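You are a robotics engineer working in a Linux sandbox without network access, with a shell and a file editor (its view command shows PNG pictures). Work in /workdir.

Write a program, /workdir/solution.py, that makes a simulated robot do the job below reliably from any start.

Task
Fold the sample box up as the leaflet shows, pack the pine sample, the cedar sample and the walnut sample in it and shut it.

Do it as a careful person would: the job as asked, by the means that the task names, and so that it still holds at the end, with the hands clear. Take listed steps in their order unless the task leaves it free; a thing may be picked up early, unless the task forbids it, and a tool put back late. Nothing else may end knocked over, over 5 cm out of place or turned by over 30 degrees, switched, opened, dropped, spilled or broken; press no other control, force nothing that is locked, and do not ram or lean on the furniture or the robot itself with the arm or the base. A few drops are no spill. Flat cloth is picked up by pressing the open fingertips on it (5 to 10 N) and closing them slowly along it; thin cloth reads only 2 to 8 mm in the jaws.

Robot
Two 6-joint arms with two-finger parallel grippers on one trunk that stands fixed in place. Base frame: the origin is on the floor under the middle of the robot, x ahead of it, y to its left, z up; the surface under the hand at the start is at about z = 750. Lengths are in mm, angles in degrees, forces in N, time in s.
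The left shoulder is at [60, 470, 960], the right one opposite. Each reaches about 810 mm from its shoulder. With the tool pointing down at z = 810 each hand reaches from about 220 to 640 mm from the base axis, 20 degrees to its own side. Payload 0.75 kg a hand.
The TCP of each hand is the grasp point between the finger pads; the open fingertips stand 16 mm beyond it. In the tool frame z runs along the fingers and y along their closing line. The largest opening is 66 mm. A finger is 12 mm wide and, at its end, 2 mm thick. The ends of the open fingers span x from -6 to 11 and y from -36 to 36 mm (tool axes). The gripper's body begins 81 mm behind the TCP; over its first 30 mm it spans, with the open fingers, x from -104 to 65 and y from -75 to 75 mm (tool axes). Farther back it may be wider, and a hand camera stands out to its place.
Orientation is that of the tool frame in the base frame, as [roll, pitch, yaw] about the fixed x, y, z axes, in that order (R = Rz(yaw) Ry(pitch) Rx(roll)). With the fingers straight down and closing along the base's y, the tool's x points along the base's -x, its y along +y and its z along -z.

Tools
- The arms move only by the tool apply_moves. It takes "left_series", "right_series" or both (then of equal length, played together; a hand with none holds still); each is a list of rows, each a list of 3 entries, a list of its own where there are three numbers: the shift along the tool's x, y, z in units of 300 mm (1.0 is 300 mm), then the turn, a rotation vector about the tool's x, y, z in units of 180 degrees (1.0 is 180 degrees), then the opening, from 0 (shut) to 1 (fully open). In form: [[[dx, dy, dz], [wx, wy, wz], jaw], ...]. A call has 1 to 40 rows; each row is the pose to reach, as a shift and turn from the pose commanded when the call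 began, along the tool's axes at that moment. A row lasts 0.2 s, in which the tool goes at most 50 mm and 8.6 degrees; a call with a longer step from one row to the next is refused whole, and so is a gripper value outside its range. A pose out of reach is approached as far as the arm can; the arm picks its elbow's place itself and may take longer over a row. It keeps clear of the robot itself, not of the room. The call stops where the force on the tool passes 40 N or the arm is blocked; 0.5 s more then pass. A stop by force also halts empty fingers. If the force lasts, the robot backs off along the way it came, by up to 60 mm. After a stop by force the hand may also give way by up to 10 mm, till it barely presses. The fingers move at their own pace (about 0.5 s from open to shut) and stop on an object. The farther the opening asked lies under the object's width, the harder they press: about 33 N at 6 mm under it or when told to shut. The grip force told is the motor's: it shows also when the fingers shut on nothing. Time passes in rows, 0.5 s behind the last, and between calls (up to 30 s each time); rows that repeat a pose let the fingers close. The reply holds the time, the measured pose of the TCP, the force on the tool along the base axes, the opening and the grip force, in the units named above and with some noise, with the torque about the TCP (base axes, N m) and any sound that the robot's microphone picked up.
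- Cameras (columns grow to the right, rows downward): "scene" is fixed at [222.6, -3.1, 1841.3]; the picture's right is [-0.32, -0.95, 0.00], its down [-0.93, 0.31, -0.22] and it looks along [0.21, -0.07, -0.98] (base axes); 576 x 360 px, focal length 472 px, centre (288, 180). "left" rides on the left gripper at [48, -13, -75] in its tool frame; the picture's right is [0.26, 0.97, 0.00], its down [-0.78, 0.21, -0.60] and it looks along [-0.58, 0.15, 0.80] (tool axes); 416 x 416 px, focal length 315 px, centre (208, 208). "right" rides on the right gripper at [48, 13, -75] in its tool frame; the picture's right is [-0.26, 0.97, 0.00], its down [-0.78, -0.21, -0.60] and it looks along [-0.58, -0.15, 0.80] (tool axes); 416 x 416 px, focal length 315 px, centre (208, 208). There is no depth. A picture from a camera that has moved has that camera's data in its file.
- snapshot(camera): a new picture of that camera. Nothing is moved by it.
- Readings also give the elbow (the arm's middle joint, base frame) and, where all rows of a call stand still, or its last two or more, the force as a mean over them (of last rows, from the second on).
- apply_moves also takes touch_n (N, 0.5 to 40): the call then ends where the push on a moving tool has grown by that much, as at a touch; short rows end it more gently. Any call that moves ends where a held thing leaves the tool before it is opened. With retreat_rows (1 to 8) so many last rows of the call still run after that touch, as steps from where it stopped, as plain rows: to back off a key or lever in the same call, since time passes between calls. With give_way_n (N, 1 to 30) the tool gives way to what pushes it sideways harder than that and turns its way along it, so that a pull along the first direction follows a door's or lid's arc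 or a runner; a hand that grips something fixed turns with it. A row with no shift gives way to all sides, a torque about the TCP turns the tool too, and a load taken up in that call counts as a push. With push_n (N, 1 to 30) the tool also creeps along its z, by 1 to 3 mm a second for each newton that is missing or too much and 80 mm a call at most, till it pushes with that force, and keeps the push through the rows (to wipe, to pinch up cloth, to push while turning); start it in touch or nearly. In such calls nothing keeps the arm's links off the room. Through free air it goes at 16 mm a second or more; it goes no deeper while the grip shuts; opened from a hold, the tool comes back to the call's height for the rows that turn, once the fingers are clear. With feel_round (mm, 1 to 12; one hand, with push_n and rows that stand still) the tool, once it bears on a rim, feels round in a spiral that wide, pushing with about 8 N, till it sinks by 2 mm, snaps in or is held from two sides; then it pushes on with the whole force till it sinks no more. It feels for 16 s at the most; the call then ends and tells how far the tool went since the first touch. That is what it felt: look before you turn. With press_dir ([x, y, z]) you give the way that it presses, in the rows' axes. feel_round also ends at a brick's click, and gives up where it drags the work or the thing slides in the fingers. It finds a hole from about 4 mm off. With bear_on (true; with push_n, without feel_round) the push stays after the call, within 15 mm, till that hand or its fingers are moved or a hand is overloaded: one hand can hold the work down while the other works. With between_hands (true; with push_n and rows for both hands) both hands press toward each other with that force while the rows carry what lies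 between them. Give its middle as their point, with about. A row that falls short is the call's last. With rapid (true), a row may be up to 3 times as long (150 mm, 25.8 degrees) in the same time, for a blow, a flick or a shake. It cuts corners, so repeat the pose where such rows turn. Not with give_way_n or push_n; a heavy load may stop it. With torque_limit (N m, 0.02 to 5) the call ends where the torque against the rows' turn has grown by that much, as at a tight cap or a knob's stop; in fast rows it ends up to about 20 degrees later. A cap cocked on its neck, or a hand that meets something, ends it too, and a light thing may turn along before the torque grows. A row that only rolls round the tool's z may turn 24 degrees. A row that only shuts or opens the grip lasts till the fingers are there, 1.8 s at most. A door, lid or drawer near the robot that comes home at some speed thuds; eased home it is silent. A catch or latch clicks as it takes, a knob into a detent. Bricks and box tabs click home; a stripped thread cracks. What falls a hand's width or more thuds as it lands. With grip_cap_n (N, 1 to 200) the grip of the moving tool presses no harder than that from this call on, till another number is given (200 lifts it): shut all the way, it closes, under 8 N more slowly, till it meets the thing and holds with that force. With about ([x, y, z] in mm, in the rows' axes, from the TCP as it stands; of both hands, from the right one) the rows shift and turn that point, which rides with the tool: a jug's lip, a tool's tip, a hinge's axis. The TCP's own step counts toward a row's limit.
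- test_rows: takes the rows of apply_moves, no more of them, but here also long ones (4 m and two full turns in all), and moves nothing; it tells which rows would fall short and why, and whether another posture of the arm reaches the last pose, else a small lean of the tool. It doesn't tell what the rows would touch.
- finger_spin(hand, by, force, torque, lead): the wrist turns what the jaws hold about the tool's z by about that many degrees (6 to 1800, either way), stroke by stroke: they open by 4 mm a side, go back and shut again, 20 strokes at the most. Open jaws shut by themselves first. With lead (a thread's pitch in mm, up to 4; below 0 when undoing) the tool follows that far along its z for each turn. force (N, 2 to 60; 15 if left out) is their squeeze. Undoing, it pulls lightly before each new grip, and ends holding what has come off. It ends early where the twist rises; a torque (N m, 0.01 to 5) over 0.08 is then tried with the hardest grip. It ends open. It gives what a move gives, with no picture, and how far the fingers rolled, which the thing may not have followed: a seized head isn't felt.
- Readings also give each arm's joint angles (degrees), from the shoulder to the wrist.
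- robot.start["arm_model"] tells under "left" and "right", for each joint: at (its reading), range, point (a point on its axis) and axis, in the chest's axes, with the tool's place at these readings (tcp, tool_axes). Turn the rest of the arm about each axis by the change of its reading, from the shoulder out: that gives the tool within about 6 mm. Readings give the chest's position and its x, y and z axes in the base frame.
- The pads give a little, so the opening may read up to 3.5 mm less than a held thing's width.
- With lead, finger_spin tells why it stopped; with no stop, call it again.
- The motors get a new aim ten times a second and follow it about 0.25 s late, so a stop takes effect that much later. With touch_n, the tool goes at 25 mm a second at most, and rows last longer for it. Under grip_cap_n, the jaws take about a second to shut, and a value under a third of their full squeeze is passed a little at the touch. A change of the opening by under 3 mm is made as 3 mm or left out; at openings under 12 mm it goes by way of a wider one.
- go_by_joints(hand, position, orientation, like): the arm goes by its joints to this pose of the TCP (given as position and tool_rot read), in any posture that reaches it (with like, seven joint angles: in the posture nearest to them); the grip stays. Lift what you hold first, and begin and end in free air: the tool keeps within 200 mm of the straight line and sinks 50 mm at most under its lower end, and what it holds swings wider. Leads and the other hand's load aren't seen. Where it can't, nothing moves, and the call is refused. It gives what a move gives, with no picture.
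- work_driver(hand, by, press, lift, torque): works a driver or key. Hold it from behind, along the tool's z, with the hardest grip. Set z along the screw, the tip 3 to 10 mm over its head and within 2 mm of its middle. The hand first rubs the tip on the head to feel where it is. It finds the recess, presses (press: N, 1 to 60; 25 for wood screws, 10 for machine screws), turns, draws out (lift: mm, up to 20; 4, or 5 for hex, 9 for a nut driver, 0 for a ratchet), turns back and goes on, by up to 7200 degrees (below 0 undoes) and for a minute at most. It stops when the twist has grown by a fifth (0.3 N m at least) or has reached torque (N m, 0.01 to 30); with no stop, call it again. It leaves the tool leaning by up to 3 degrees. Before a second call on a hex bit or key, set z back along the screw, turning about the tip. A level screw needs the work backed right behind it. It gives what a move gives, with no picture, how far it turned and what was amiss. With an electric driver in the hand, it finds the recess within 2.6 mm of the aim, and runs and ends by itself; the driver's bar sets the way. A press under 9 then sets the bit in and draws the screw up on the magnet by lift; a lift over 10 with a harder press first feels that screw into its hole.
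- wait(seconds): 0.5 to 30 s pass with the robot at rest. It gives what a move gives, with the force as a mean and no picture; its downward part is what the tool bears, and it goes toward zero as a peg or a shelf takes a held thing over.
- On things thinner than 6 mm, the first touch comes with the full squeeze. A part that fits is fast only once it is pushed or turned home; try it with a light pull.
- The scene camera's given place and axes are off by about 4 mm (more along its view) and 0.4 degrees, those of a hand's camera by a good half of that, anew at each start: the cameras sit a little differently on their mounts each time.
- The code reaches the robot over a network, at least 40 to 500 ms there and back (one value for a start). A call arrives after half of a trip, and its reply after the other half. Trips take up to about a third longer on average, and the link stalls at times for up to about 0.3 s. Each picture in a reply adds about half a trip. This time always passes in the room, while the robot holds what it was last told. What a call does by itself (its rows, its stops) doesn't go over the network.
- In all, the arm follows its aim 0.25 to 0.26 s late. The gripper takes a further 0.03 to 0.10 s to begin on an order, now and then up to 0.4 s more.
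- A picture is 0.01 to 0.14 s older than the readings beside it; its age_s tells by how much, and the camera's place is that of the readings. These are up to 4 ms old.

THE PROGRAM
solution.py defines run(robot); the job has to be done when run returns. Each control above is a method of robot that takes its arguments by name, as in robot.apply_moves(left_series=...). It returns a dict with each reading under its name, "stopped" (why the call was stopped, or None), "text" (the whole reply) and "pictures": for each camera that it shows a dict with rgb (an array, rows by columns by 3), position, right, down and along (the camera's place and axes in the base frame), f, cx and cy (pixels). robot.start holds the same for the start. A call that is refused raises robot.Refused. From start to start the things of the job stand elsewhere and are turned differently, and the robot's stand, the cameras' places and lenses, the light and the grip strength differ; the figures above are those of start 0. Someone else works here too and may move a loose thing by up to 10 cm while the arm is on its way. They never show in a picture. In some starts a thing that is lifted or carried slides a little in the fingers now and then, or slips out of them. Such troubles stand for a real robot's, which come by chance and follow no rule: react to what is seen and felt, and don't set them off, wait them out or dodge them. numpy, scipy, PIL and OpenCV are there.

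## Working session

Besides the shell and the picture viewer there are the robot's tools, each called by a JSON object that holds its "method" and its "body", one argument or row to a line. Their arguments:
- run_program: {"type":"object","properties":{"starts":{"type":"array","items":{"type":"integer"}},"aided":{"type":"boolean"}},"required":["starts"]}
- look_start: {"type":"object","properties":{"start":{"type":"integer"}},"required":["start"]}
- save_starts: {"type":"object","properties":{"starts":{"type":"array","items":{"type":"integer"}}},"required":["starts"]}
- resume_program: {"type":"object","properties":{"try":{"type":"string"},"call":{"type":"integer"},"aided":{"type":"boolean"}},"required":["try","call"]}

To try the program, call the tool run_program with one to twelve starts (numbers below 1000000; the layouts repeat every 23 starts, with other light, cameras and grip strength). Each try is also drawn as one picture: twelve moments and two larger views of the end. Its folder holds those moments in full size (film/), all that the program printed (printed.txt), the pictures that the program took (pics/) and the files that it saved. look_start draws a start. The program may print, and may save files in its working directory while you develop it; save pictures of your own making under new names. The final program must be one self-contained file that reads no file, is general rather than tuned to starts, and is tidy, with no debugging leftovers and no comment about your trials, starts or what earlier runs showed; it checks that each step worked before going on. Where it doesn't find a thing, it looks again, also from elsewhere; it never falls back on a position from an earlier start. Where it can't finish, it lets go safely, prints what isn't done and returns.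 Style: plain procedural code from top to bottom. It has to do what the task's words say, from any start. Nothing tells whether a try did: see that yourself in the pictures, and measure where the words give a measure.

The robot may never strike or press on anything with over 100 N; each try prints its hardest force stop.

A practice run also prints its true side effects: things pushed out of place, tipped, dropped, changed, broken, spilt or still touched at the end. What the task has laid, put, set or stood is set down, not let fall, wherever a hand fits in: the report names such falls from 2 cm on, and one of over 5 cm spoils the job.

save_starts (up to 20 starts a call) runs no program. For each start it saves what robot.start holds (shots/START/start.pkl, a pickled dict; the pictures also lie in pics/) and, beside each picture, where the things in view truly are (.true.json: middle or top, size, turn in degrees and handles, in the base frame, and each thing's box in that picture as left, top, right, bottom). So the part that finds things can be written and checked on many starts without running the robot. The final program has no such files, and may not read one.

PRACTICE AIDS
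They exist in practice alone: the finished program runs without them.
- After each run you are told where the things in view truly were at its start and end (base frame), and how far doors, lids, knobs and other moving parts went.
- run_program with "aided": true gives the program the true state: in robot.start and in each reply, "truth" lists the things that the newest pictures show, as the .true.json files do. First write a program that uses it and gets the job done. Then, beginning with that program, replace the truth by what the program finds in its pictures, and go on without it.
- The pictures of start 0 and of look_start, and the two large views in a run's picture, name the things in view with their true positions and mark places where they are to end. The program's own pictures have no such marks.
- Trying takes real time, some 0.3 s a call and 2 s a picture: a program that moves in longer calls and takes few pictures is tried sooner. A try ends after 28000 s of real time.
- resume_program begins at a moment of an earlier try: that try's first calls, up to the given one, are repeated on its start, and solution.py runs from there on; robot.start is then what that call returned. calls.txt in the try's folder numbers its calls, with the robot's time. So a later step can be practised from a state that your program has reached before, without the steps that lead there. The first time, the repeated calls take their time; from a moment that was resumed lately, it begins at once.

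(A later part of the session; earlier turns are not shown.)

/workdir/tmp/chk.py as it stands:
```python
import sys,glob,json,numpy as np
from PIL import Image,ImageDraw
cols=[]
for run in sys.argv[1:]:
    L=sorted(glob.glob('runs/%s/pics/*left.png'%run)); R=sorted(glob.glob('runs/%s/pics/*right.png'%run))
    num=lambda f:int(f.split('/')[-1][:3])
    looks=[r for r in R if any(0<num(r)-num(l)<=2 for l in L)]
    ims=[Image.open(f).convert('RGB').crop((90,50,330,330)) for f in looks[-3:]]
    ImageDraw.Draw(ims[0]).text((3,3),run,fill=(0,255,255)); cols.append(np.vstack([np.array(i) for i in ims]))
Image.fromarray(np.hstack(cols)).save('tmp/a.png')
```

{"method": "run_program", "body": {
  "starts": [526,527,528,529,530,531]
}}

```text
start 526: the program ran to its end; ended at 813 s after 432 calls; force stops 0; side effects: none; picture: runs/118_start526/film.png
truly, at the start (base frame, mm): sample box middle [392.0, 28.0, 751.0], turned 5.0 degrees; pine sample middle [394.0, -252.0, 763.0], turned -98.0 degrees; sample box inside top [391.0, 30.0, 753.0], turned 5.0 degrees; cedar sample middle [494.0, -246.0, 763.0], turned -91.0 degrees; walnut sample middle [588.0, -267.0, 763.0], turned -116.0 degrees; sample box inner wall middle [408.0, -145.0, 751.0], turned to -0.0 degrees (shut 90.0, open 0.0); sample box wall top middle [405.0, -117.0, 751.0], turned to -0.0 degrees (shut 90.0, open 0.0); sample box left front ear middle [291.0, -99.0, 751.0], turned to -0.0 degrees (shut 90.0, open 0.0); sample box front wall middle [402.0, -88.0, 751.0], turned to -0.0 degrees (shut 90.0, open 0.0); sample box left side middle [280.0, 18.0, 751.0], turned to 0.0 degrees (shut 90.0, open 0.0); sample box left back ear middle [269.0, 134.0, 751.0], turned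 to 0.0 degrees (shut 90.0, open 0.0); sample box right front ear middle [514.0, -78.0, 751.0], turned to -0.0 degrees (shut 90.0, open 0.0); sample box back wall middle [381.0, 145.0, 751.0], turned to -0.0 degrees (shut 90.0, open 0.0); sample box left lid wing middle [269.0, 251.0, 751.0], turned to 0.0 degrees (shut 90.0, open 0.0); sample box right side middle [503.0, 39.0, 751.0], turned to 0.0 degrees (shut 90.0, open 0.0); sample box lid middle [371.0, 257.0, 751.0], turned to 0.0 degrees (shut 90.0, open 0.0)
truly, at the end (base frame, mm): sample box wall top middle [404.0, -48.0, 803.0], turned to 85.5 degrees (shut 90.0, open 0.0); sample box lid flap middle [404.0, -40.0, 783.0], turned to 86.3 degrees (shut 90.0, open 0.0); sample box front wall middle [404.0, -51.0, 777.0], turned to 89.5 degrees (shut 90.0, open 0.0); sample box inner wall middle [404.0, -45.0, 778.0], turned to 94.9 degrees (shut 90.0, open 0.0); sample box lid middle [403.0, 48.0, 803.0], turned to 92.0 degrees (shut 90.0, open 0.0); sample box right lid wing middle [485.0, 45.0, 783.0], turned to 87.9 degrees (shut 90.0, open 0.0); sample box left lid wing middle [320.0, 43.0, 783.0], turned to 87.9 degrees (shut 90.0, open 0.0); sample box right side middle [489.0, 42.0, 777.0], turned to 89.7 degrees (shut 90.0, open 0.0); sample box left side middle [316.0, 40.0, 777.0], turned to 89.7 degrees (shut 90.0, open 0.0); sample box back wall middle [402.0, 133.0, 777.0], turned to 87.5 degrees (shut 90.0, open 0.0)
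truly, parts that move: sample box inner wall turns from 90 (shut) to 0 (open) degrees: -0 at the start, -0 to 114.4 on the way, 94.9 at the end; sample box wall top turns from 90 (shut) to 0 (open) degrees: -0 at the start, -0 to 93.8 on the way, 85.5 at the end; sample box left front ear turns from 90 (shut) to 0 (open) degrees: -0 at the start, -78.9 to 155 on the way, 89.6 at the end; sample box front wall turns from 90 (shut) to 0 (open) degrees: -0 at the start, -0.1 to 90.8 on the way, 89.5 at the end; sample box left side turns from 90 (shut) to 0 (open) degrees: 0 at the start, 0 to 161.2 on the way, 89.7 at the end; sample box left back ear turns from 90 (shut) to 0 (open) degrees: 0 at the start, -78.9 to 158.1 on the way, 89.4 at the end; sample box right front ear turns from 90 (shut) to 0 (open) degrees: -0 at the start, -77.6 to 162.1 on the way, 89.6 at the end; sample box back wall turns from 90 (shut) to 0 (open) degrees: -0 at the start, -0.2 to 90.6 on the way, 87.5 at the end
The box is folded, packed and shut.

start 527: the program ran to its end; ended at 951 s after 419 calls; force stops 0; side effects: none; picture: runs/118_start527/film.png
truly, at the start (base frame, mm): sample box middle [468.0, 25.0, 751.0], turned 8.0 degrees; pine sample middle [333.0, -211.0, 763.0], turned -111.0 degrees; sample box inside top [467.0, 27.0, 753.0], turned 8.0 degrees; cedar sample middle [478.0, -281.0, 763.0], turned -123.0 degrees; walnut sample middle [597.0, -328.0, 763.0], turned -74.0 degrees; sample box inner wall middle [491.0, -148.0, 751.0], turned to 0.0 degrees (shut 90.0, open 0.0); sample box left back ear middle [341.0, 126.0, 751.0], turned to 0.0 degrees (shut 90.0, open 0.0); sample box left side middle [357.0, 10.0, 751.0],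 turned to 0.0 degrees (shut 90.0, open 0.0); sample box wall top middle [488.0, -120.0, 751.0], turned to -0.0 degrees (shut 90.0, open 0.0); sample box left front ear middle [373.0, -106.0, 751.0], turned to -0.0 degrees (shut 90.0, open 0.0); sample box front wall middle [484.0, -91.0, 751.0], turned to -0.0 degrees (shut 90.0, open 0.0); sample box left lid wing middle [335.0, 242.0, 751.0], turned to 0.0 degrees (shut 90.0, open 0.0); sample box back wall middle [452.0, 141.0, 751.0], turned to -0.0 degrees (shut 90.0, open 0.0); sample box right front ear middle [595.0, -76.0, 751.0], turned to -0.0 degrees (shut 90.0, open 0.0); sample box lid middle [437.0, 252.0, 751.0], turned to 0.0 degrees (shut 90.0, open 0.0); sample box right back ear middle [563.0, 156.0, 751.0], turned to 0.0 degrees (shut 90.0, open 0.0)
truly, at the end (base frame, mm): sample box wall top middle [384.0, -45.0, 803.0], turned to 89.1 degrees (shut 90.0, open 0.0); sample box lid flap middle [384.0, -37.0, 783.0], turned to 86.4 degrees (shut 90.0, open 0.0); sample box front wall middle [384.0, -49.0, 777.0], turned to 89.5 degrees (shut 90.0, open 0.0); sample box inner wall middle [384.0, -42.0, 777.0], turned to 91.4 degrees (shut 90.0, open 0.0); sample box lid middle [384.0, 50.0, 803.0], turned to 92.0 degrees (shut 90.0, open 0.0); sample box right lid wing middle [466.0, 47.0, 783.0], turned to 88.7 degrees (shut 90.0, open 0.0); sample box left lid wing middle [301.0, 47.0, 783.0], turned to 88.5 degrees (shut 90.0, open 0.0); sample box right side middle [471.0, 43.0, 777.0], turned to 89.9 degrees (shut 90.0, open 0.0); sample box left side middle [297.0, 43.0, 777.0], turned to 89.8 degrees (shut 90.0, open 0.0); sample box back wall middle [384.0, 136.0, 777.0], turned to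 87.5 degrees (shut 90.0, open 0.0)
truly, parts that move: sample box inner wall turns from 90 (shut) to 0 (open) degrees: 0 at the start, 0 to 111 on the way, 91.4 at the end; sample box left back ear turns from 90 (shut) to 0 (open) degrees: 0 at the start, -78.8 to 159.8 on the way, 89.4 at the end; sample box left side turns from 90 (shut) to 0 (open) degrees: 0 at the start, 0 to 161.2 on the way, 89.8 at the end; sample box wall top turns from 90 (shut) to 0 (open) degrees: -0 at the start, -0 to 95.5 on the way, 89.1 at the end; sample box left front ear turns from 90 (shut) to 0 (open) degrees: -0 at the start, -78.9 to 146.8 on the way, 89.6 at the end; sample box front wall turns from 90 (shut) to 0 (open) degrees: -0 at the start, -0.1 to 90.6 on the way, 89.5 at the end; sample box left lid wing turns from 90 (shut) to 0 (open) degrees: 0 at the start, -0.1 to 150.9 on the way, 88.5 at the end; sample box back wall turns from 90 (shut) to 0 (open) degrees: -0 at the start, -0.6 to 90.6 on the way, 87.5 at the end
The box is folded, packed and shut.

start 528: the program ran to its end; ended at 959 s after 424 calls; force stops 0; side effects: none; picture: runs/118_start528/film.png
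truly, at the start (base frame, mm): sample box middle [415.0, 30.0, 751.0], turned -28.0 degrees; pine sample middle [391.0, -268.0, 763.0], turned -98.0 degrees; sample box inside top [416.0, 32.0, 753.0], turned -28.0 degrees; cedar sample middle [481.0, -254.0, 763.0], turned -55.0 degrees; walnut sample middle [583.0, -164.0, 763.0], turned -83.0 degrees; sample box left side middle [316.0, 83.0, 751.0], turned to 0.0 degrees (shut 90.0, open 0.0); sample box left front ear middle [262.0, -21.0, 751.0], turned to -0.0 degrees (shut 90.0, open 0.0); sample box front wall middle [361.0, -74.0, 751.0], turned to -0.0 degrees (shut 90.0, open 0.0); sample box wall top middle [347.0, -99.0, 751.0], turned to -0.0 degrees (shut 90.0, open 0.0); sample box left back ear middle [371.0, 186.0, 751.0], turned to 0.0 degrees (shut 90.0, open 0.0); sample box inner wall middle [334.0, -124.0, 751.0], turned to 0.0 degrees (shut 90.0, open 0.0); sample box back wall middle [470.0, 134.0, 751.0], turned to -0.0 degrees (shut 90.0, open 0.0); sample box right front ear middle [460.0, -126.0, 751.0], turned to -0.0 degrees (shut 90.0, open 0.0); sample box right side middle [515.0, -22.0, 751.0], turned to 0.0 degrees (shut 90.0, open 0.0); sample box right back ear middle [569.0, 81.0, 751.0], turned to 0.0 degrees (shut 90.0, open 0.0); sample box left lid wing middle [434.0, 284.0, 751.0], turned to 0.0 degrees (shut 90.0, open 0.0)
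truly, at the end (base frame, mm): sample box wall top middle [400.0, -45.0, 802.0], turned to 91.3 degrees (shut 90.0, open 0.0); sample box lid flap middle [400.0, -37.0, 783.0], turned to 86.3 degrees (shut 90.0, open 0.0); sample box front wall middle [400.0, -49.0, 777.0], turned to 89.5 degrees (shut 90.0, open 0.0); sample box inner wall middle [400.0, -42.0, 777.0], turned to 89.2 degrees (shut 90.0, open 0.0); sample box lid middle [401.0, 50.0, 803.0], turned to 92.0 degrees (shut 90.0, open 0.0); sample box right side middle [488.0, 43.0, 777.0], turned to 89.9 degrees (shut 90.0, open 0.0); sample box left lid wing middle [318.0, 47.0, 783.0], turned to 88.2 degrees (shut 90.0, open 0.0); sample box left side middle [315.0, 44.0, 777.0], turned to 89.9 degrees (shut 90.0, open 0.0); sample box back wall middle [402.0, 136.0, 777.0], turned to 87.5 degrees (shut 90.0, open 0.0)
truly, parts that move: sample box left side turns from 90 (shut) to 0 (open) degrees: 0 at the start, 0 to 160.5 on the way, 89.9 at the end; sample box left front ear turns from 90 (shut) to 0 (open) degrees: -0 at the start, -77.1 to 145.8 on the way, 89.6 at the end; sample box front wall turns from 90 (shut) to 0 (open) degrees: -0 at the start, -0.1 to 90.9 on the way, 89.5 at the end; sample box wall top turns from 90 (shut) to 0 (open) degrees: -0 at the start, -0 to 96.6 on the way, 91.3 at the end; sample box left back ear turns from 90 (shut) to 0 (open) degrees: 0 at the start, -77.1 to 158.6 on the way, 89.5 at the end; sample box inner wall turns from 90 (shut) to 0 (open) degrees: 0 at the start, 0 to 110.3 on the way, 89.2 at the end; sample box back wall turns from 90 (shut) to 0 (open) degrees: -0 at the start, -0.9 to 90.6 on the way, 87.5 at the end; sample box right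 front ear turns from 90 (shut) to 0 (open) degrees: -0 at the start, -78.8 to 158.5 on the way, 89.6 at the end
packing the pine sample: the pine sample is not where it should be
The box is folded, packed and shut.

start 529: the program ran to its end; ended at 817 s after 436 calls; force stops 0; side effects: none; picture: runs/118_start529/film.png
truly, at the start (base frame, mm): sample box middle [456.0, 33.0, 751.0], turned -10.0 degrees; pine sample middle [325.0, -287.0, 763.0], turned -91.0 degrees; sample box inside top [456.0, 35.0, 753.0], turned -10.0 degrees; cedar sample middle [509.0, -255.0, 763.0], turned -90.0 degrees; walnut sample middle [571.0, -343.0, 763.0], turned -80.0 degrees; sample box left side middle [346.0, 53.0, 751.0], turned to 0.0 degrees (shut 90.0, open 0.0); sample box left back ear middle [367.0, 168.0, 751.0], turned to 0.0 degrees (shut 90.0, open 0.0); sample box left front ear middle [325.0, -62.0, 751.0], turned to -0.0 degrees (shut 90.0, open 0.0); sample box back wall middle [477.0, 148.0, 751.0], turned to -0.0 degrees (shut 90.0, open 0.0); sample box front wall middle [435.0, -82.0, 751.0], turned to -0.0 degrees (shut 90.0, open 0.0); sample box wall top middle [430.0, -111.0, 751.0], turned to -0.0 degrees (shut 90.0, open 0.0); sample box left lid wing middle [398.0, 280.0, 751.0], turned to 0.0 degrees (shut 90.0, open 0.0); sample box right side middle [566.0, 13.0, 751.0], turned to 0.0 degrees (shut 90.0, open 0.0); sample box inner wall middle [425.0, -139.0, 751.0], turned to 0.0 degrees (shut 90.0, open 0.0); sample box lid middle [497.0, 259.0, 751.0], turned to 0.0 degrees (shut 90.0, open 0.0); sample box right back ear middle [587.0, 128.0, 751.0], turned to 0.0 degrees (shut 90.0, open 0.0)
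truly, at the end (base frame, mm): sample box wall top middle [392.0, -49.0, 803.0], turned to 88.9 degrees (shut 90.0, open 0.0); sample box front wall middle [391.0, -53.0, 777.0], turned to 89.5 degrees (shut 90.0, open 0.0); sample box lid flap middle [392.0, -42.0, 782.0], turned to 86.1 degrees (shut 90.0, open 0.0); sample box inner wall middle [392.0, -46.0, 777.0], turned to 91.6 degrees (shut 90.0, open 0.0); sample box lid middle [394.0, 46.0, 803.0], turned to 92.3 degrees (shut 90.0, open 0.0); sample box right side middle [480.0, 37.0, 777.0], turned to 89.9 degrees (shut 90.0, open 0.0); sample box left lid wing middle [311.0, 44.0, 783.0], turned to 88.0 degrees (shut 90.0, open 0.0); sample box left side middle [307.0, 41.0, 777.0], turned to 89.9 degrees (shut 90.0, open 0.0); sample box back wall middle [395.0, 132.0, 777.0], turned to 87.5 degrees (shut 90.0, open 0.0); leaflet middle [758.0, -10.0, 883.0], turned -83.0 degrees
truly, parts that move: sample box left side turns from 90 (shut) to 0 (open) degrees: 0 at the start, 0 to 161 on the way, 89.9 at the end; sample box left back ear turns from 90 (shut) to 0 (open) degrees: 0 at the start, -78.7 to 156.6 on the way, 89.5 at the end; sample box left front ear turns from 90 (shut) to 0 (open) degrees: -0 at the start, -78.8 to 150.3 on the way, 89.6 at the end; sample box back wall turns from 90 (shut) to 0 (open) degrees: -0 at the start, -0.6 to 90.7 on the way, 87.5 at the end; sample box front wall turns from 90 (shut) to 0 (open) degrees: -0 at the start, -0.1 to 90.6 on the way, 89.5 at the end; sample box wall top turns from 90 (shut) to 0 (open) degrees: -0 at the start, -0 to 96.8 on the way, 88.9 at the end; sample box left lid wing turns from 90 (shut) to 0 (open) degrees: 0 at the start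, 0 to 148.1 on the way, 88 at the end; sample box right side turns from 90 (shut) to 0 (open) degrees: 0 at the start, 0 to 161.1 on the way, 89.9 at the end
The box is folded, packed and shut.

start 530: the program ran to its end; ended at 926 s after 419 calls; force stops 0; side effects: none; picture: runs/118_start530/film.png
truly, at the start (base frame, mm): sample box middle [441.0, 37.0, 751.0], turned -10.0 degrees; pine sample middle [374.0, -253.0, 763.0], turned -72.0 degrees; sample box inside top [442.0, 39.0, 753.0], turned -10.0 degrees; cedar sample middle [467.0, -335.0, 763.0], turned -108.0 degrees; walnut sample middle [547.0, -300.0, 763.0], turned -84.0 degrees; sample box left side middle [331.0, 56.0, 751.0], turned to 0.0 degrees (shut 90.0, open 0.0); sample box left front ear middle [311.0, -60.0, 751.0], turned to -0.0 degrees (shut 90.0, open 0.0); sample box front wall middle [421.0, -79.0, 751.0], turned to -0.0 degrees (shut 90.0, open 0.0); sample box left back ear middle [351.0, 171.0, 751.0], turned to 0.0 degrees (shut 90.0, open 0.0); sample box wall top middle [416.0, -107.0, 751.0], turned to -0.0 degrees (shut 90.0, open 0.0); sample box back wall middle [462.0, 152.0, 751.0], turned to -0.0 degrees (shut 90.0, open 0.0); sample box inner wall middle [411.0, -135.0, 751.0], turned to 0.0 degrees (shut 90.0, open 0.0); sample box right side middle [552.0, 18.0, 751.0], turned to 0.0 degrees (shut 90.0, open 0.0); sample box right front ear middle [532.0, -98.0, 751.0], turned to -0.0 degrees (shut 90.0, open 0.0); sample box right back ear middle [572.0, 133.0, 751.0], turned to 0.0 degrees (shut 90.0, open 0.0); sample box left lid wing middle [381.0, 284.0, 751.0], turned to 0.0 degrees (shut 90.0, open 0.0)
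truly, at the end (base frame, mm): sample box wall top middle [396.0, -50.0, 803.0], turned to 89.3 degrees (shut 90.0, open 0.0); sample box front wall middle [396.0, -53.0, 777.0], turned to 89.5 degrees (shut 90.0, open 0.0); sample box inner wall middle [396.0, -47.0, 777.0], turned to 91.1 degrees (shut 90.0, open 0.0); sample box lid flap middle [396.0, -42.0, 776.0], turned to 84.2 degrees (shut 90.0, open 0.0); sample box lid middle [396.0, 45.0, 800.0], turned to 94.2 degrees (shut 90.0, open 0.0); sample box right side middle [483.0, 39.0, 777.0], turned to 90.0 degrees (shut 90.0, open 0.0); sample box left lid wing middle [314.0, 42.0, 780.0], turned to 88.2 degrees (shut 90.0, open 0.0); sample box left side middle [310.0, 38.0, 777.0], turned to 89.9 degrees (shut 90.0, open 0.0); sample box back wall middle [396.0, 131.0, 777.0], turned to 87.6 degrees (shut 90.0, open 0.0); leaflet middle [734.0, -6.0, 883.0], turned -88.0 degrees
truly, parts that move: sample box left side turns from 90 (shut) to 0 (open) degrees: 0 at the start, 0 to 161.1 on the way, 89.9 at the end; sample box left front ear turns from 90 (shut) to 0 (open) degrees: -0 at the start, -78.9 to 151.3 on the way, 89.6 at the end; sample box front wall turns from 90 (shut) to 0 (open) degrees: -0 at the start, -0.1 to 90.7 on the way, 89.5 at the end; sample box left back ear turns from 90 (shut) to 0 (open) degrees: 0 at the start, -78.8 to 154.6 on the way, 89.5 at the end; sample box wall top turns from 90 (shut) to 0 (open) degrees: -0 at the start, -0 to 95.4 on the way, 89.3 at the end; sample box back wall turns from 90 (shut) to 0 (open) degrees: -0 at the start, -0.5 to 90.6 on the way, 87.6 at the end; sample box inner wall turns from 90 (shut) to 0 (open) degrees: 0 at the start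, 0 to 113.5 on the way, 91.1 at the end; sample box right side turns from 90 (shut) to 0 (open) degrees: 0 at the start, 0 to 161.2 on the way, 90 at the end
The box is folded, packed and shut.

start 531: the program ran to its end; ended at 898 s after 436 calls; force stops 0; side effects: none; picture: runs/118_start531/film.png
truly, at the start (base frame, mm): sample box middle [467.0, 12.0, 751.0], turned 13.0 degrees; pine sample middle [369.0, -282.0, 763.0], turned -70.0 degrees; sample box inside top [466.0, 13.0, 753.0], turned 13.0 degrees; cedar sample middle [476.0, -330.0, 763.0], turned -95.0 degrees; walnut sample middle [563.0, -276.0, 763.0], turned -79.0 degrees; sample box left side middle [357.0, -14.0, 751.0], turned to 0.0 degrees (shut 90.0, open 0.0); sample box left back ear middle [331.0, 100.0, 751.0], turned to 0.0 degrees (shut 90.0, open 0.0); sample box left front ear middle [384.0, -128.0, 751.0], turned to -0.0 degrees (shut 90.0, open 0.0); sample box back wall middle [440.0, 126.0, 751.0], turned to -0.0 degrees (shut 90.0, open 0.0); sample box left lid wing middle [314.0, 215.0, 751.0], turned to 0.0 degrees (shut 90.0, open 0.0); sample box front wall middle [493.0, -103.0, 751.0], turned to -0.0 degrees (shut 90.0, open 0.0); sample box lid middle [414.0, 235.0, 751.0], turned to 0.0 degrees (shut 90.0, open 0.0); sample box wall top middle [500.0, -131.0, 751.0], turned to -0.0 degrees (shut 90.0, open 0.0); sample box inner wall middle [506.0, -158.0, 751.0], turned to 0.0 degrees (shut 90.0, open 0.0); sample box right side middle [576.0, 37.0, 751.0], turned to 0.0 degrees (shut 90.0, open 0.0); sample box right back ear middle [549.0, 151.0, 751.0], turned to 0.0 degrees (shut 90.0, open 0.0)
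truly, at the end (base frame, mm): sample box wall top middle [400.0, -44.0, 803.0], turned to 89.7 degrees (shut 90.0, open 0.0); sample box lid flap middle [400.0, -36.0, 784.0], turned to 86.7 degrees (shut 90.0, open 0.0); sample box front wall middle [400.0, -47.0, 777.0], turned to 89.5 degrees (shut 90.0, open 0.0); sample box lid middle [399.0, 52.0, 804.0], turned to 91.6 degrees (shut 90.0, open 0.0); sample box right lid wing middle [481.0, 49.0, 784.0], turned to 88.1 degrees (shut 90.0, open 0.0); sample box left lid wing middle [316.0, 47.0, 784.0], turned to 88.0 degrees (shut 90.0, open 0.0); sample box right side middle [485.0, 46.0, 777.0], turned to 90.4 degrees (shut 90.0, open 0.0); sample box left side middle [312.0, 44.0, 777.0], turned to 90.0 degrees (shut 90.0, open 0.0); sample box back wall middle [398.0, 137.0, 777.0], turned to 87.4 degrees (shut 90.0, open 0.0); leaflet middle [755.0, 35.0, 883.0], turned -94.0 degrees
truly, parts that move: sample box left side turns from 90 (shut) to 0 (open) degrees: 0 at the start, 0 to 161.2 on the way, 90 at the end; sample box left back ear turns from 90 (shut) to 0 (open) degrees: 0 at the start, -78.8 to 158.9 on the way, 89.5 at the end; sample box left front ear turns from 90 (shut) to 0 (open) degrees: -0 at the start, -78.9 to 149.1 on the way, 89.6 at the end; sample box back wall turns from 90 (shut) to 0 (open) degrees: -0 at the start, -0.3 to 90.6 on the way, 87.4 at the end; sample box left lid wing turns from 90 (shut) to 0 (open) degrees: 0 at the start, 0 to 148.8 on the way, 88 at the end; sample box front wall turns from 90 (shut) to 0 (open) degrees: -0 at the start, -0.1 to 90.8 on the way, 89.5 at the end; sample box lid turns from 90 (shut) to 0 (open) degrees: 0 at the start,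 -1.1 to 91.7 on the way, 91.6 at the end; sample box wall top turns from 90 (shut) to 0 (open) degrees: -0 at the start, -0 to 91.5 on the way, 89.7 at the end
The box is folded, packed and shut.
```

```bash
cd /workdir && python3 tmp/chk.py runs/118_start52{6,7,8,9} 2>/dev/null; python3 tmp/chk.py 118_start526 118_start527 118_start528 118_start529 118_start530 118_start531
```

```text
(no output)
```

View /workdir/tmp/a.png

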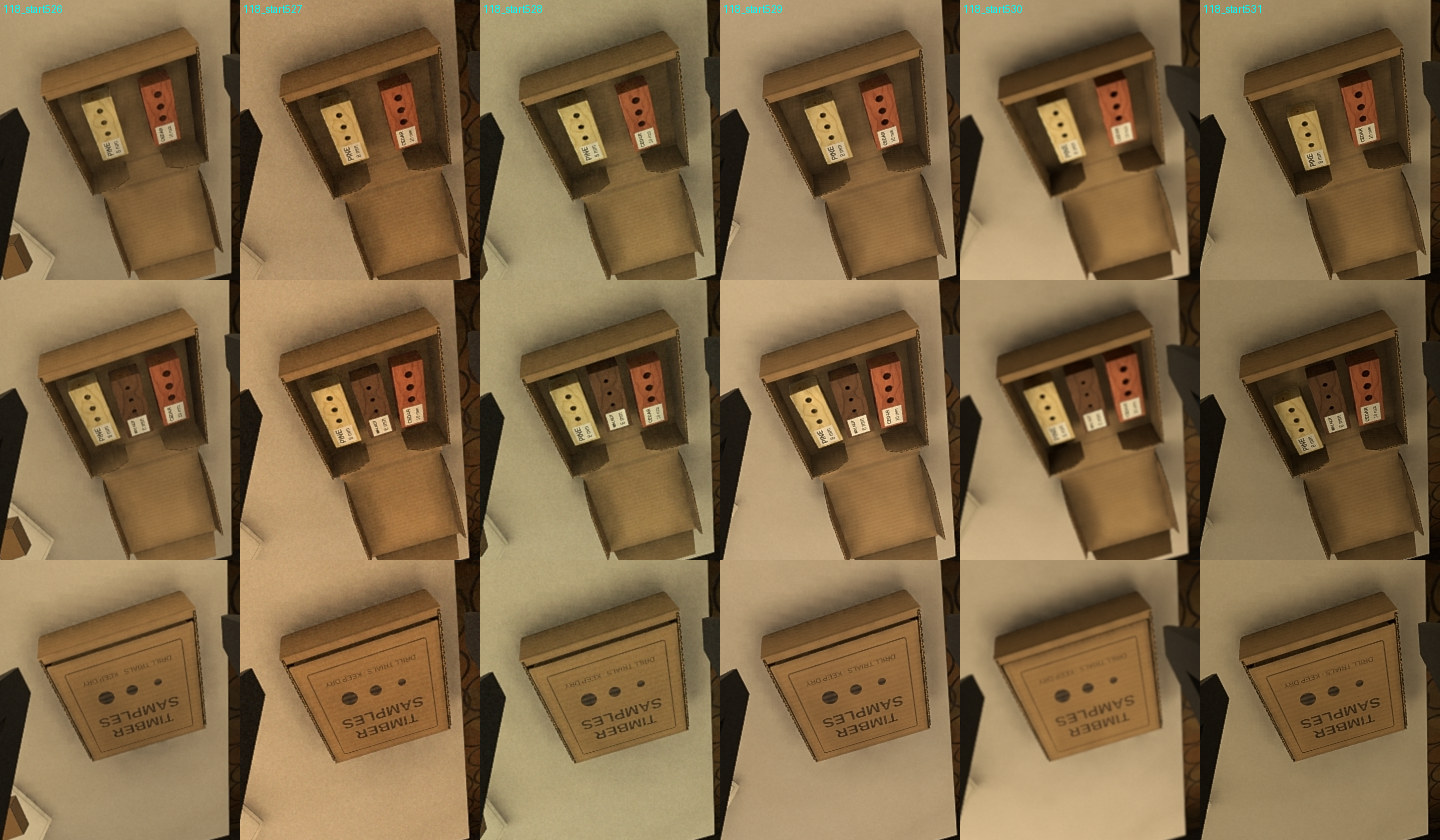

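{"method": "run_program", "body": {
  "starts": [532,533,534,535,536,537,538,539,540,541,542,543]
}}

```text
start 532: the program ran to its end; ended at 885 s after 468 calls; force stops 0; side effects: none; picture: runs/119_start532/film.png
truly, at the start (base frame, mm): sample box middle [401.0, 5.0, 751.0], turned -13.0 degrees; pine sample middle [365.0, -332.0, 763.0], turned -92.0 degrees; sample box inside top [402.0, 7.0, 753.0], turned -13.0 degrees; cedar sample middle [447.0, -291.0, 763.0], turned -92.0 degrees; walnut sample middle [576.0, -228.0, 763.0], turned -76.0 degrees; sample box left side middle [292.0, 29.0, 751.0], turned to 0.0 degrees (shut 90.0, open 0.0); sample box left back ear middle [318.0, 143.0, 751.0], turned to 0.0 degrees (shut 90.0, open 0.0); sample box back wall middle [427.0, 119.0, 751.0], turned to -0.0 degrees (shut 90.0, open 0.0); sample box left front ear middle [266.0, -85.0, 751.0], turned to -0.0 degrees (shut 90.0, open 0.0); sample box front wall middle [376.0, -110.0, 751.0], turned to -0.0 degrees (shut 90.0, open 0.0); sample box right side middle [511.0, -20.0, 751.0], turned to 0.0 degrees (shut 90.0, open 0.0); sample box left lid wing middle [353.0, 254.0, 751.0], turned to 0.0 degrees (shut 90.0, open 0.0); sample box right back ear middle [536.0, 94.0, 751.0], turned to 0.0 degrees (shut 90.0, open 0.0); sample box lid middle [452.0, 229.0, 751.0], turned to 0.0 degrees (shut 90.0, open 0.0); sample box wall top middle [369.0, -138.0, 751.0], turned to -0.0 degrees (shut 90.0, open 0.0); sample box inner wall middle [363.0, -165.0, 751.0], turned to 0.0 degrees (shut 90.0, open 0.0)
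truly, at the end (base frame, mm): sample box wall top middle [395.0, -45.0, 803.0], turned to 88.0 degrees (shut 90.0, open 0.0); sample box front wall middle [395.0, -49.0, 777.0], turned to 89.5 degrees (shut 90.0, open 0.0); sample box inner wall middle [395.0, -42.0, 778.0], turned to 91.5 degrees (shut 90.0, open 0.0); sample box lid flap middle [395.0, -37.0, 775.0], turned to 84.8 degrees (shut 90.0, open 0.0); sample box lid middle [395.0, 50.0, 799.0], turned to 94.5 degrees (shut 90.0, open 0.0); sample box right side middle [482.0, 43.0, 777.0], turned to 90.1 degrees (shut 90.0, open 0.0); sample box right lid wing middle [478.0, 47.0, 779.0], turned to 88.5 degrees (shut 90.0, open 0.0); sample box left side middle [309.0, 44.0, 777.0], turned to 90.1 degrees (shut 90.0, open 0.0); sample box left lid wing middle [313.0, 48.0, 779.0], turned to 88.5 degrees (shut 90.0, open 0.0); sample box back wall middle [396.0, 136.0, 777.0], turned to 87.6 degrees (shut 90.0, open 0.0)
truly, parts that move: sample box left side turns from 90 (shut) to 0 (open) degrees: 0 at the start, 0 to 160.6 on the way, 90.1 at the end; sample box left back ear turns from 90 (shut) to 0 (open) degrees: 0 at the start, -77.4 to 159.5 on the way, 89.4 at the end; sample box back wall turns from 90 (shut) to 0 (open) degrees: -0 at the start, -0.9 to 90.6 on the way, 87.6 at the end; sample box left front ear turns from 90 (shut) to 0 (open) degrees: -0 at the start, -77.4 to 148.5 on the way, 89.6 at the end; sample box front wall turns from 90 (shut) to 0 (open) degrees: -0 at the start, -0.1 to 90.8 on the way, 89.5 at the end; sample box right side turns from 90 (shut) to 0 (open) degrees: 0 at the start, 0 to 160.8 on the way, 90.1 at the end; sample box left lid wing turns from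 90 (shut) to 0 (open) degrees: 0 at the start, -0.1 to 151.7 on the way, 88.5 at the end; sample box right back ear turns from 90 (shut) to 0 (open) degrees: 0 at the start, -78.2 to 155.1 on the way, 89.4 at the end
packing the pine sample: the pine sample is not where it should be
packing the cedar sample: a move was stopped: stopped in row 4 (right hand): the held thing left the tool; the commanded pose is now the measured one
packing the cedar sample: a move was stopped: stopped in row 4 (right hand): the held thing left the tool; the commanded pose is now the measured one
The box is folded, packed and shut.

start 533: the program ran to its end; ended at 819 s after 427 calls; force stops 0; side effects: none; picture: runs/119_start533/film.png
truly, at the start (base frame, mm): sample box middle [420.0, -1.0, 751.0], turned 13.0 degrees; pine sample middle [338.0, -282.0, 763.0], turned -108.0 degrees; sample box inside top [419.0, 1.0, 753.0], turned 13.0 degrees; cedar sample middle [428.0, -296.0, 763.0], turned -67.0 degrees; walnut sample middle [570.0, -284.0, 763.0], turned -88.0 degrees; sample box back wall middle [394.0, 114.0, 751.0], turned to -0.0 degrees (shut 90.0, open 0.0); sample box left back ear middle [285.0, 89.0, 751.0], turned to 0.0 degrees (shut 90.0, open 0.0); sample box left side middle [310.0, -25.0, 751.0], turned to 0.0 degrees (shut 90.0, open 0.0); sample box lid middle [370.0, 223.0, 751.0], turned to 0.0 degrees (shut 90.0, open 0.0); sample box left lid wing middle [269.0, 204.0, 751.0], turned to 0.0 degrees (shut 90.0, open 0.0); sample box right back ear middle [504.0, 138.0, 751.0], turned to 0.0 degrees (shut 90.0, open 0.0); sample box right side middle [529.0, 24.0, 751.0], turned to 0.0 degrees (shut 90.0, open 0.0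); sample box front wall middle [445.0, -115.0, 751.0], turned to -0.0 degrees (shut 90.0, open 0.0); sample box left front ear middle [336.0, -140.0, 751.0], turned to -0.0 degrees (shut 90.0, open 0.0); sample box inner wall middle [458.0, -171.0, 751.0], turned to 0.0 degrees (shut 90.0, open 0.0); sample box wall top middle [451.0, -143.0, 751.0], turned to -0.0 degrees (shut 90.0, open 0.0)
truly, at the end (base frame, mm): sample box wall top middle [401.0, -49.0, 803.0], turned to 90.1 degrees (shut 90.0, open 0.0); sample box lid flap middle [401.0, -41.0, 785.0], turned to 86.9 degrees (shut 90.0, open 0.0); sample box front wall middle [401.0, -52.0, 777.0], turned to 89.5 degrees (shut 90.0, open 0.0); sample box lid middle [400.0, 47.0, 804.0], turned to 91.4 degrees (shut 90.0, open 0.0); sample box right lid wing middle [483.0, 43.0, 784.0], turned to 88.0 degrees (shut 90.0, open 0.0); sample box left lid wing middle [318.0, 43.0, 784.0], turned to 88.0 degrees (shut 90.0, open 0.0); sample box right side middle [487.0, 40.0, 777.0], turned to 90.0 degrees (shut 90.0, open 0.0); sample box left side middle [314.0, 39.0, 777.0], turned to 89.9 degrees (shut 90.0, open 0.0); sample box back wall middle [400.0, 132.0, 777.0], turned to 87.4 degrees (shut 90.0, open 0.0); leaflet middle [771.0, 5.0, 883.0], turned -88.0 degrees
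truly, parts that move: sample box back wall turns from 90 (shut) to 0 (open) degrees: -0 at the start, -0.4 to 90.5 on the way, 87.4 at the end; sample box left back ear turns from 90 (shut) to 0 (open) degrees: 0 at the start, -62.4 to 151.6 on the way, 89.4 at the end; sample box left side turns from 90 (shut) to 0 (open) degrees: 0 at the start, 0 to 155.9 on the way, 89.9 at the end; sample box lid turns from 90 (shut) to 0 (open) degrees: 0 at the start, -1.1 to 91.4 on the way, 91.4 at the end; sample box left lid wing turns from 90 (shut) to 0 (open) degrees: 0 at the start, -0.3 to 150.6 on the way, 88 at the end; sample box right back ear turns from 90 (shut) to 0 (open) degrees: 0 at the start, -77.5 to 154.7 on the way, 89.5 at the end; sample box right side turns from 90 (shut) to 0 (open) degrees: 0 at the start, 0 to 160.6 on the way, 90 at the end; sample box front wall turns from 90 (shut) to 0 (open) degrees: -0 at the start, -0.1 to 90.7 on the way, 89.5 at the end
packing the pine sample: the pine sample is not where it should be
The box is folded, packed and shut.

start 534: the program ran to its end; ended at 869 s after 417 calls; force stops 0; side effects: none; picture: runs/119_start534/film.png
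truly, at the start (base frame, mm): sample box middle [420.0, 15.0, 751.0], turned 7.0 degrees; pine sample middle [358.0, -317.0, 763.0], turned -94.0 degrees; sample box inside top [419.0, 16.0, 753.0], turned 7.0 degrees; cedar sample middle [462.0, -292.0, 763.0], turned -87.0 degrees; walnut sample middle [594.0, -193.0, 763.0], turned -91.0 degrees; sample box left side middle [308.0, 2.0, 751.0], turned to 0.0 degrees (shut 90.0, open 0.0); sample box left back ear middle [295.0, 118.0, 751.0], turned to 0.0 degrees (shut 90.0, open 0.0); sample box back wall middle [406.0, 131.0, 751.0], turned to -0.0 degrees (shut 90.0, open 0.0); sample box left front ear middle [322.0, -115.0, 751.0], turned to -0.0 degrees (shut 90.0, open 0.0); sample box front wall middle [433.0, -102.0, 751.0], turned to -0.0 degrees (shut 90.0, open 0.0); sample box right side middle [531.0, 28.0, 751.0], turned to 0.0 degrees (shut 90.0, open 0.0); sample box wall top middle [436.0, -131.0, 751.0], turned to -0.0 degrees (shut 90.0, open 0.0); sample box right back ear middle [517.0, 144.0, 751.0], turned to 0.0 degrees (shut 90.0, open 0.0); sample box left lid wing middle [291.0, 234.0, 751.0], turned to 0.0 degrees (shut 90.0, open 0.0); sample box lid middle [393.0, 242.0, 751.0], turned to 0.0 degrees (shut 90.0, open 0.0); sample box inner wall middle [440.0, -159.0, 751.0], turned to 0.0 degrees (shut 90.0, open 0.0)
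truly, at the end (base frame, mm): sample box wall top middle [392.0, -45.0, 803.0], turned to 89.6 degrees (shut 90.0, open 0.0); sample box front wall middle [392.0, -48.0, 777.0], turned to 89.5 degrees (shut 90.0, open 0.0); sample box lid flap middle [392.0, -37.0, 780.0], turned to 85.5 degrees (shut 90.0, open 0.0); sample box inner wall middle [392.0, -42.0, 777.0], turned to 90.9 degrees (shut 90.0, open 0.0); sample box lid middle [392.0, 51.0, 802.0], turned to 92.9 degrees (shut 90.0, open 0.0); sample box left lid wing middle [309.0, 47.0, 782.0], turned to 88.0 degrees (shut 90.0, open 0.0); sample box right side middle [478.0, 44.0, 777.0], turned to 89.9 degrees (shut 90.0, open 0.0); sample box left side middle [305.0, 43.0, 777.0], turned to 89.9 degrees (shut 90.0, open 0.0); sample box back wall middle [391.0, 136.0, 777.0], turned to 87.5 degrees (shut 90.0, open 0.0)
truly, parts that move: sample box left side turns from 90 (shut) to 0 (open) degrees: 0 at the start, 0 to 160.8 on the way, 89.9 at the end; sample box left back ear turns from 90 (shut) to 0 (open) degrees: 0 at the start, -78.3 to 157.4 on the way, 89.5 at the end; sample box back wall turns from 90 (shut) to 0 (open) degrees: -0 at the start, -0.4 to 90.6 on the way, 87.5 at the end; sample box left front ear turns from 90 (shut) to 0 (open) degrees: -0 at the start, -78.3 to 153.7 on the way, 89.6 at the end; sample box front wall turns from 90 (shut) to 0 (open) degrees: -0 at the start, -0.1 to 91.1 on the way, 89.5 at the end; sample box right side turns from 90 (shut) to 0 (open) degrees: 0 at the start, 0 to 161.2 on the way, 89.9 at the end; sample box wall top turns from 90 (shut) to 0 (open) degrees: -0 at the start, -0 to 97.1 on the way, 89.6 at the end; sample box right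 back ear turns from 90 (shut) to 0 (open) degrees: 0 at the start, -78.9 to 160.3 on the way, 89.5 at the end
The box is folded, packed and shut.

start 535: the program ran to its end; ended at 880 s after 451 calls; force stops 0; side effects: none; picture: runs/119_start535/film.png
truly, at the start (base frame, mm): sample box middle [488.0, -5.0, 751.0], turned 12.0 degrees; pine sample middle [309.0, -184.0, 763.0], turned -80.0 degrees; sample box inside top [488.0, -3.0, 753.0], turned 12.0 degrees; cedar sample middle [484.0, -326.0, 763.0], turned -90.0 degrees; walnut sample middle [587.0, -314.0, 763.0], turned -108.0 degrees; sample box left front ear middle [403.0, -143.0, 751.0], turned to -0.0 degrees (shut 90.0, open 0.0); sample box left side middle [378.0, -28.0, 751.0], turned to 0.0 degrees (shut 90.0, open 0.0); sample box left back ear middle [354.0, 86.0, 751.0], turned to 0.0 degrees (shut 90.0, open 0.0); sample box inner wall middle [524.0, -176.0, 751.0], turned to 0.0 degrees (shut 90.0, open 0.0); sample box wall top middle [518.0, -148.0, 751.0], turned to -0.0 degrees (shut 90.0, open 0.0); sample box front wall middle [512.0, -120.0, 751.0], turned to -0.0 degrees (shut 90.0, open 0.0); sample box left lid wing middle [340.0, 202.0, 751.0], turned to 0.0 degrees (shut 90.0, open 0.0); sample box back wall middle [464.0, 110.0, 751.0], turned to -0.0 degrees (shut 90.0, open 0.0); sample box lid middle [441.0, 219.0, 751.0], turned to 0.0 degrees (shut 90.0, open 0.0); sample box right front ear middle [622.0, -97.0, 751.0], turned to -0.0 degrees (shut 90.0, open 0.0); sample box right side middle [598.0, 18.0, 751.0], turned to 0.0 degrees (shut 90.0, open 0.0)
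truly, at the end (base frame, mm): sample box wall top middle [397.0, -48.0, 803.0], turned to 90.2 degrees (shut 90.0, open 0.0); sample box lid flap middle [397.0, -41.0, 785.0], turned to 86.8 degrees (shut 90.0, open 0.0); sample box front wall middle [397.0, -52.0, 777.0], turned to 89.5 degrees (shut 90.0, open 0.0); sample box lid middle [399.0, 47.0, 804.0], turned to 91.5 degrees (shut 90.0, open 0.0); sample box right lid wing middle [482.0, 42.0, 784.0], turned to 88.1 degrees (shut 90.0, open 0.0); sample box left lid wing middle [317.0, 46.0, 784.0], turned to 88.0 degrees (shut 90.0, open 0.0); sample box right side middle [486.0, 38.0, 777.0], turned to 90.1 degrees (shut 90.0, open 0.0); sample box left side middle [313.0, 42.0, 777.0], turned to 90.1 degrees (shut 90.0, open 0.0); sample box back wall middle [402.0, 133.0, 777.0], turned to 87.4 degrees (shut 90.0, open 0.0); leaflet middle [746.0, 11.0, 883.0], turned -83.0 degrees
truly, parts that move: sample box left front ear turns from 90 (shut) to 0 (open) degrees: -0 at the start, -78.9 to 152 on the way, 89.6 at the end; sample box left side turns from 90 (shut) to 0 (open) degrees: 0 at the start, 0 to 161.2 on the way, 90.1 at the end; sample box left back ear turns from 90 (shut) to 0 (open) degrees: 0 at the start, -78.8 to 159.1 on the way, 89.5 at the end; sample box inner wall turns from 90 (shut) to 0 (open) degrees: 0 at the start, 0 to 110.8 on the way, 90.3 at the end; sample box wall top turns from 90 (shut) to 0 (open) degrees: -0 at the start, -0 to 97 on the way, 90.2 at the end; sample box front wall turns from 90 (shut) to 0 (open) degrees: -0 at the start, -0.1 to 91 on the way, 89.5 at the end; sample box left lid wing turns from 90 (shut) to 0 (open) degrees: 0 at the start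, 0 to 150.2 on the way, 88 at the end; sample box back wall turns from 90 (shut) to 0 (open) degrees: -0 at the start, -0.3 to 90.6 on the way, 87.4 at the end
The box is folded, packed and shut.

start 536: the program ran to its end; ended at 840 s after 441 calls; force stops 0; side effects: none; picture: runs/119_start536/film.png
truly, at the start (base frame, mm): sample box middle [474.0, 46.0, 751.0], turned 8.0 degrees; pine sample middle [334.0, -297.0, 763.0], turned -104.0 degrees; sample box inside top [474.0, 48.0, 753.0], turned 8.0 degrees; cedar sample middle [439.0, -285.0, 763.0], turned -111.0 degrees; walnut sample middle [590.0, -323.0, 763.0], turned -52.0 degrees; sample box left side middle [363.0, 30.0, 751.0], turned to 0.0 degrees (shut 90.0, open 0.0); sample box left back ear middle [346.0, 145.0, 751.0], turned to 0.0 degrees (shut 90.0, open 0.0); sample box left front ear middle [381.0, -86.0, 751.0], turned to -0.0 degrees (shut 90.0, open 0.0); sample box back wall middle [457.0, 162.0, 751.0], turned to -0.0 degrees (shut 90.0, open 0.0); sample box front wall middle [491.0, -70.0, 751.0], turned to -0.0 degrees (shut 90.0, open 0.0); sample box wall top middle [496.0, -98.0, 751.0], turned to -0.0 degrees (shut 90.0, open 0.0); sample box left lid wing middle [339.0, 261.0, 751.0], turned to 0.0 degrees (shut 90.0, open 0.0); sample box inner wall middle [500.0, -126.0, 751.0], turned to 0.0 degrees (shut 90.0, open 0.0); sample box right side middle [585.0, 63.0, 751.0], turned to 0.0 degrees (shut 90.0, open 0.0); sample box lid middle [440.0, 273.0, 751.0], turned to 0.0 degrees (shut 90.0, open 0.0); sample box right back ear middle [568.0, 178.0, 751.0], turned to 0.0 degrees (shut 90.0, open 0.0)
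truly, at the end (base frame, mm): sample box wall top middle [404.0, -42.0, 803.0], turned to 90.4 degrees (shut 90.0, open 0.0); sample box lid flap middle [404.0, -35.0, 785.0], turned to 86.8 degrees (shut 90.0, open 0.0); sample box front wall middle [404.0, -46.0, 777.0], turned to 89.5 degrees (shut 90.0, open 0.0); sample box lid middle [402.0, 53.0, 804.0], turned to 91.5 degrees (shut 90.0, open 0.0); sample box left lid wing middle [320.0, 48.0, 784.0], turned to 88.0 degrees (shut 90.0, open 0.0); sample box right side middle [489.0, 48.0, 777.0], turned to 90.1 degrees (shut 90.0, open 0.0); sample box left side middle [316.0, 44.0, 777.0], turned to 90.1 degrees (shut 90.0, open 0.0); sample box back wall middle [400.0, 139.0, 777.0], turned to 87.4 degrees (shut 90.0, open 0.0); leaflet middle [736.0, 59.0, 883.0], turned -88.0 degrees
truly, parts that move: sample box left side turns from 90 (shut) to 0 (open) degrees: 0 at the start, 0 to 161.3 on the way, 90.1 at the end; sample box left back ear turns from 90 (shut) to 0 (open) degrees: 0 at the start, -78.9 to 158.4 on the way, 89.5 at the end; sample box left front ear turns from 90 (shut) to 0 (open) degrees: -0 at the start, -78.9 to 151 on the way, 89.6 at the end; sample box back wall turns from 90 (shut) to 0 (open) degrees: -0 at the start, -1.8 to 90.5 on the way, 87.4 at the end; sample box front wall turns from 90 (shut) to 0 (open) degrees: -0 at the start, -0.1 to 90.7 on the way, 89.5 at the end; sample box wall top turns from 90 (shut) to 0 (open) degrees: -0 at the start, -0 to 97.3 on the way, 90.4 at the end; sample box left lid wing turns from 90 (shut) to 0 (open) degrees: 0 at the start, -0.5 to 150 on the way, 88 at the end; sample box inner wall turns from 90 (shut) to 0 (open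) degrees: 0 at the start, 0 to 110.4 on the way, 90.1 at the end
The box is folded, packed and shut.

start 537: the program ran to its end; ended at 845 s after 410 calls; force stops 0; side effects: none; picture: runs/119_start537/film.png
truly, at the start (base frame, mm): sample box middle [452.0, 20.0, 751.0], turned 0.0 degrees; pine sample middle [316.0, -282.0, 763.0], turned -103.0 degrees; sample box inside top [452.0, 22.0, 753.0], turned 0.0 degrees; cedar sample middle [440.0, -281.0, 763.0], turned -108.0 degrees; walnut sample middle [534.0, -278.0, 763.0], turned -90.0 degrees; sample box left side middle [340.0, 21.0, 751.0], turned to 0.0 degrees (shut 90.0, open 0.0); sample box left back ear middle [340.0, 137.0, 751.0], turned to 0.0 degrees (shut 90.0, open 0.0); sample box back wall middle [452.0, 137.0, 751.0], turned to -0.0 degrees (shut 90.0, open 0.0); sample box left front ear middle [339.0, -97.0, 751.0], turned to -0.0 degrees (shut 90.0, open 0.0); sample box front wall middle [451.0, -97.0, 751.0], turned to -0.0 degrees (shut 90.0, open 0.0); sample box left lid wing middle [351.0, 253.0, 751.0], turned to 0.0 degrees (shut 90.0, open 0.0); sample box wall top middle [451.0, -126.0, 751.0], turned to -0.0 degrees (shut 90.0, open 0.0); sample box lid middle [453.0, 249.0, 751.0], turned to 0.0 degrees (shut 90.0, open 0.0); sample box right side middle [564.0, 19.0, 751.0], turned to 0.0 degrees (shut 90.0, open 0.0); sample box right back ear middle [564.0, 136.0, 751.0], turned to 0.0 degrees (shut 90.0, open 0.0); sample box inner wall middle [451.0, -154.0, 751.0], turned to 0.0 degrees (shut 90.0, open 0.0)
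truly, at the end (base frame, mm): sample box wall top middle [394.0, -51.0, 803.0], turned to 89.3 degrees (shut 90.0, open 0.0); sample box front wall middle [394.0, -54.0, 777.0], turned to 89.5 degrees (shut 90.0, open 0.0); sample box lid flap middle [394.0, -43.0, 781.0], turned to 85.6 degrees (shut 90.0, open 0.0); sample box inner wall middle [394.0, -48.0, 777.0], turned to 91.2 degrees (shut 90.0, open 0.0); sample box lid middle [394.0, 45.0, 802.0], turned to 92.8 degrees (shut 90.0, open 0.0); sample box right lid wing middle [477.0, 41.0, 782.0], turned to 88.4 degrees (shut 90.0, open 0.0); sample box right side middle [481.0, 37.0, 777.0], turned to 89.9 degrees (shut 90.0, open 0.0); sample box left lid wing middle [312.0, 42.0, 782.0], turned to 88.2 degrees (shut 90.0, open 0.0); sample box left side middle [308.0, 38.0, 777.0], turned to 89.9 degrees (shut 90.0, open 0.0); sample box back wall middle [395.0, 130.0, 777.0], turned to 87.5 degrees (shut 90.0, open 0.0); leaflet middle [732.0, 46.0, 883.0], turned -85.0 degrees
truly, parts that move: sample box left side turns from 90 (shut) to 0 (open) degrees: 0 at the start, 0 to 160.8 on the way, 89.9 at the end; sample box left back ear turns from 90 (shut) to 0 (open) degrees: 0 at the start, -78.1 to 157.3 on the way, 89.5 at the end; sample box back wall turns from 90 (shut) to 0 (open) degrees: -0 at the start, -0.4 to 90.7 on the way, 87.5 at the end; sample box left front ear turns from 90 (shut) to 0 (open) degrees: -0 at the start, -78.1 to 152.8 on the way, 89.6 at the end; sample box front wall turns from 90 (shut) to 0 (open) degrees: -0 at the start, -0.1 to 90.8 on the way, 89.5 at the end; sample box left lid wing turns from 90 (shut) to 0 (open) degrees: 0 at the start, -0.2 to 150.6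 on the way, 88.2 at the end; sample box wall top turns from 90 (shut) to 0 (open) degrees: -0 at the start, -0 to 96.4 on the way, 89.3 at the end; sample box lid turns from 90 (shut) to 0 (open) degrees: 0 at the start, -1.1 to 92.8 on the way, 92.8 at the end
The box is folded, packed and shut.

start 538: the program ran to its end; ended at 927 s after 420 calls; force stops 0; side effects: none; picture: runs/119_start538/film.png
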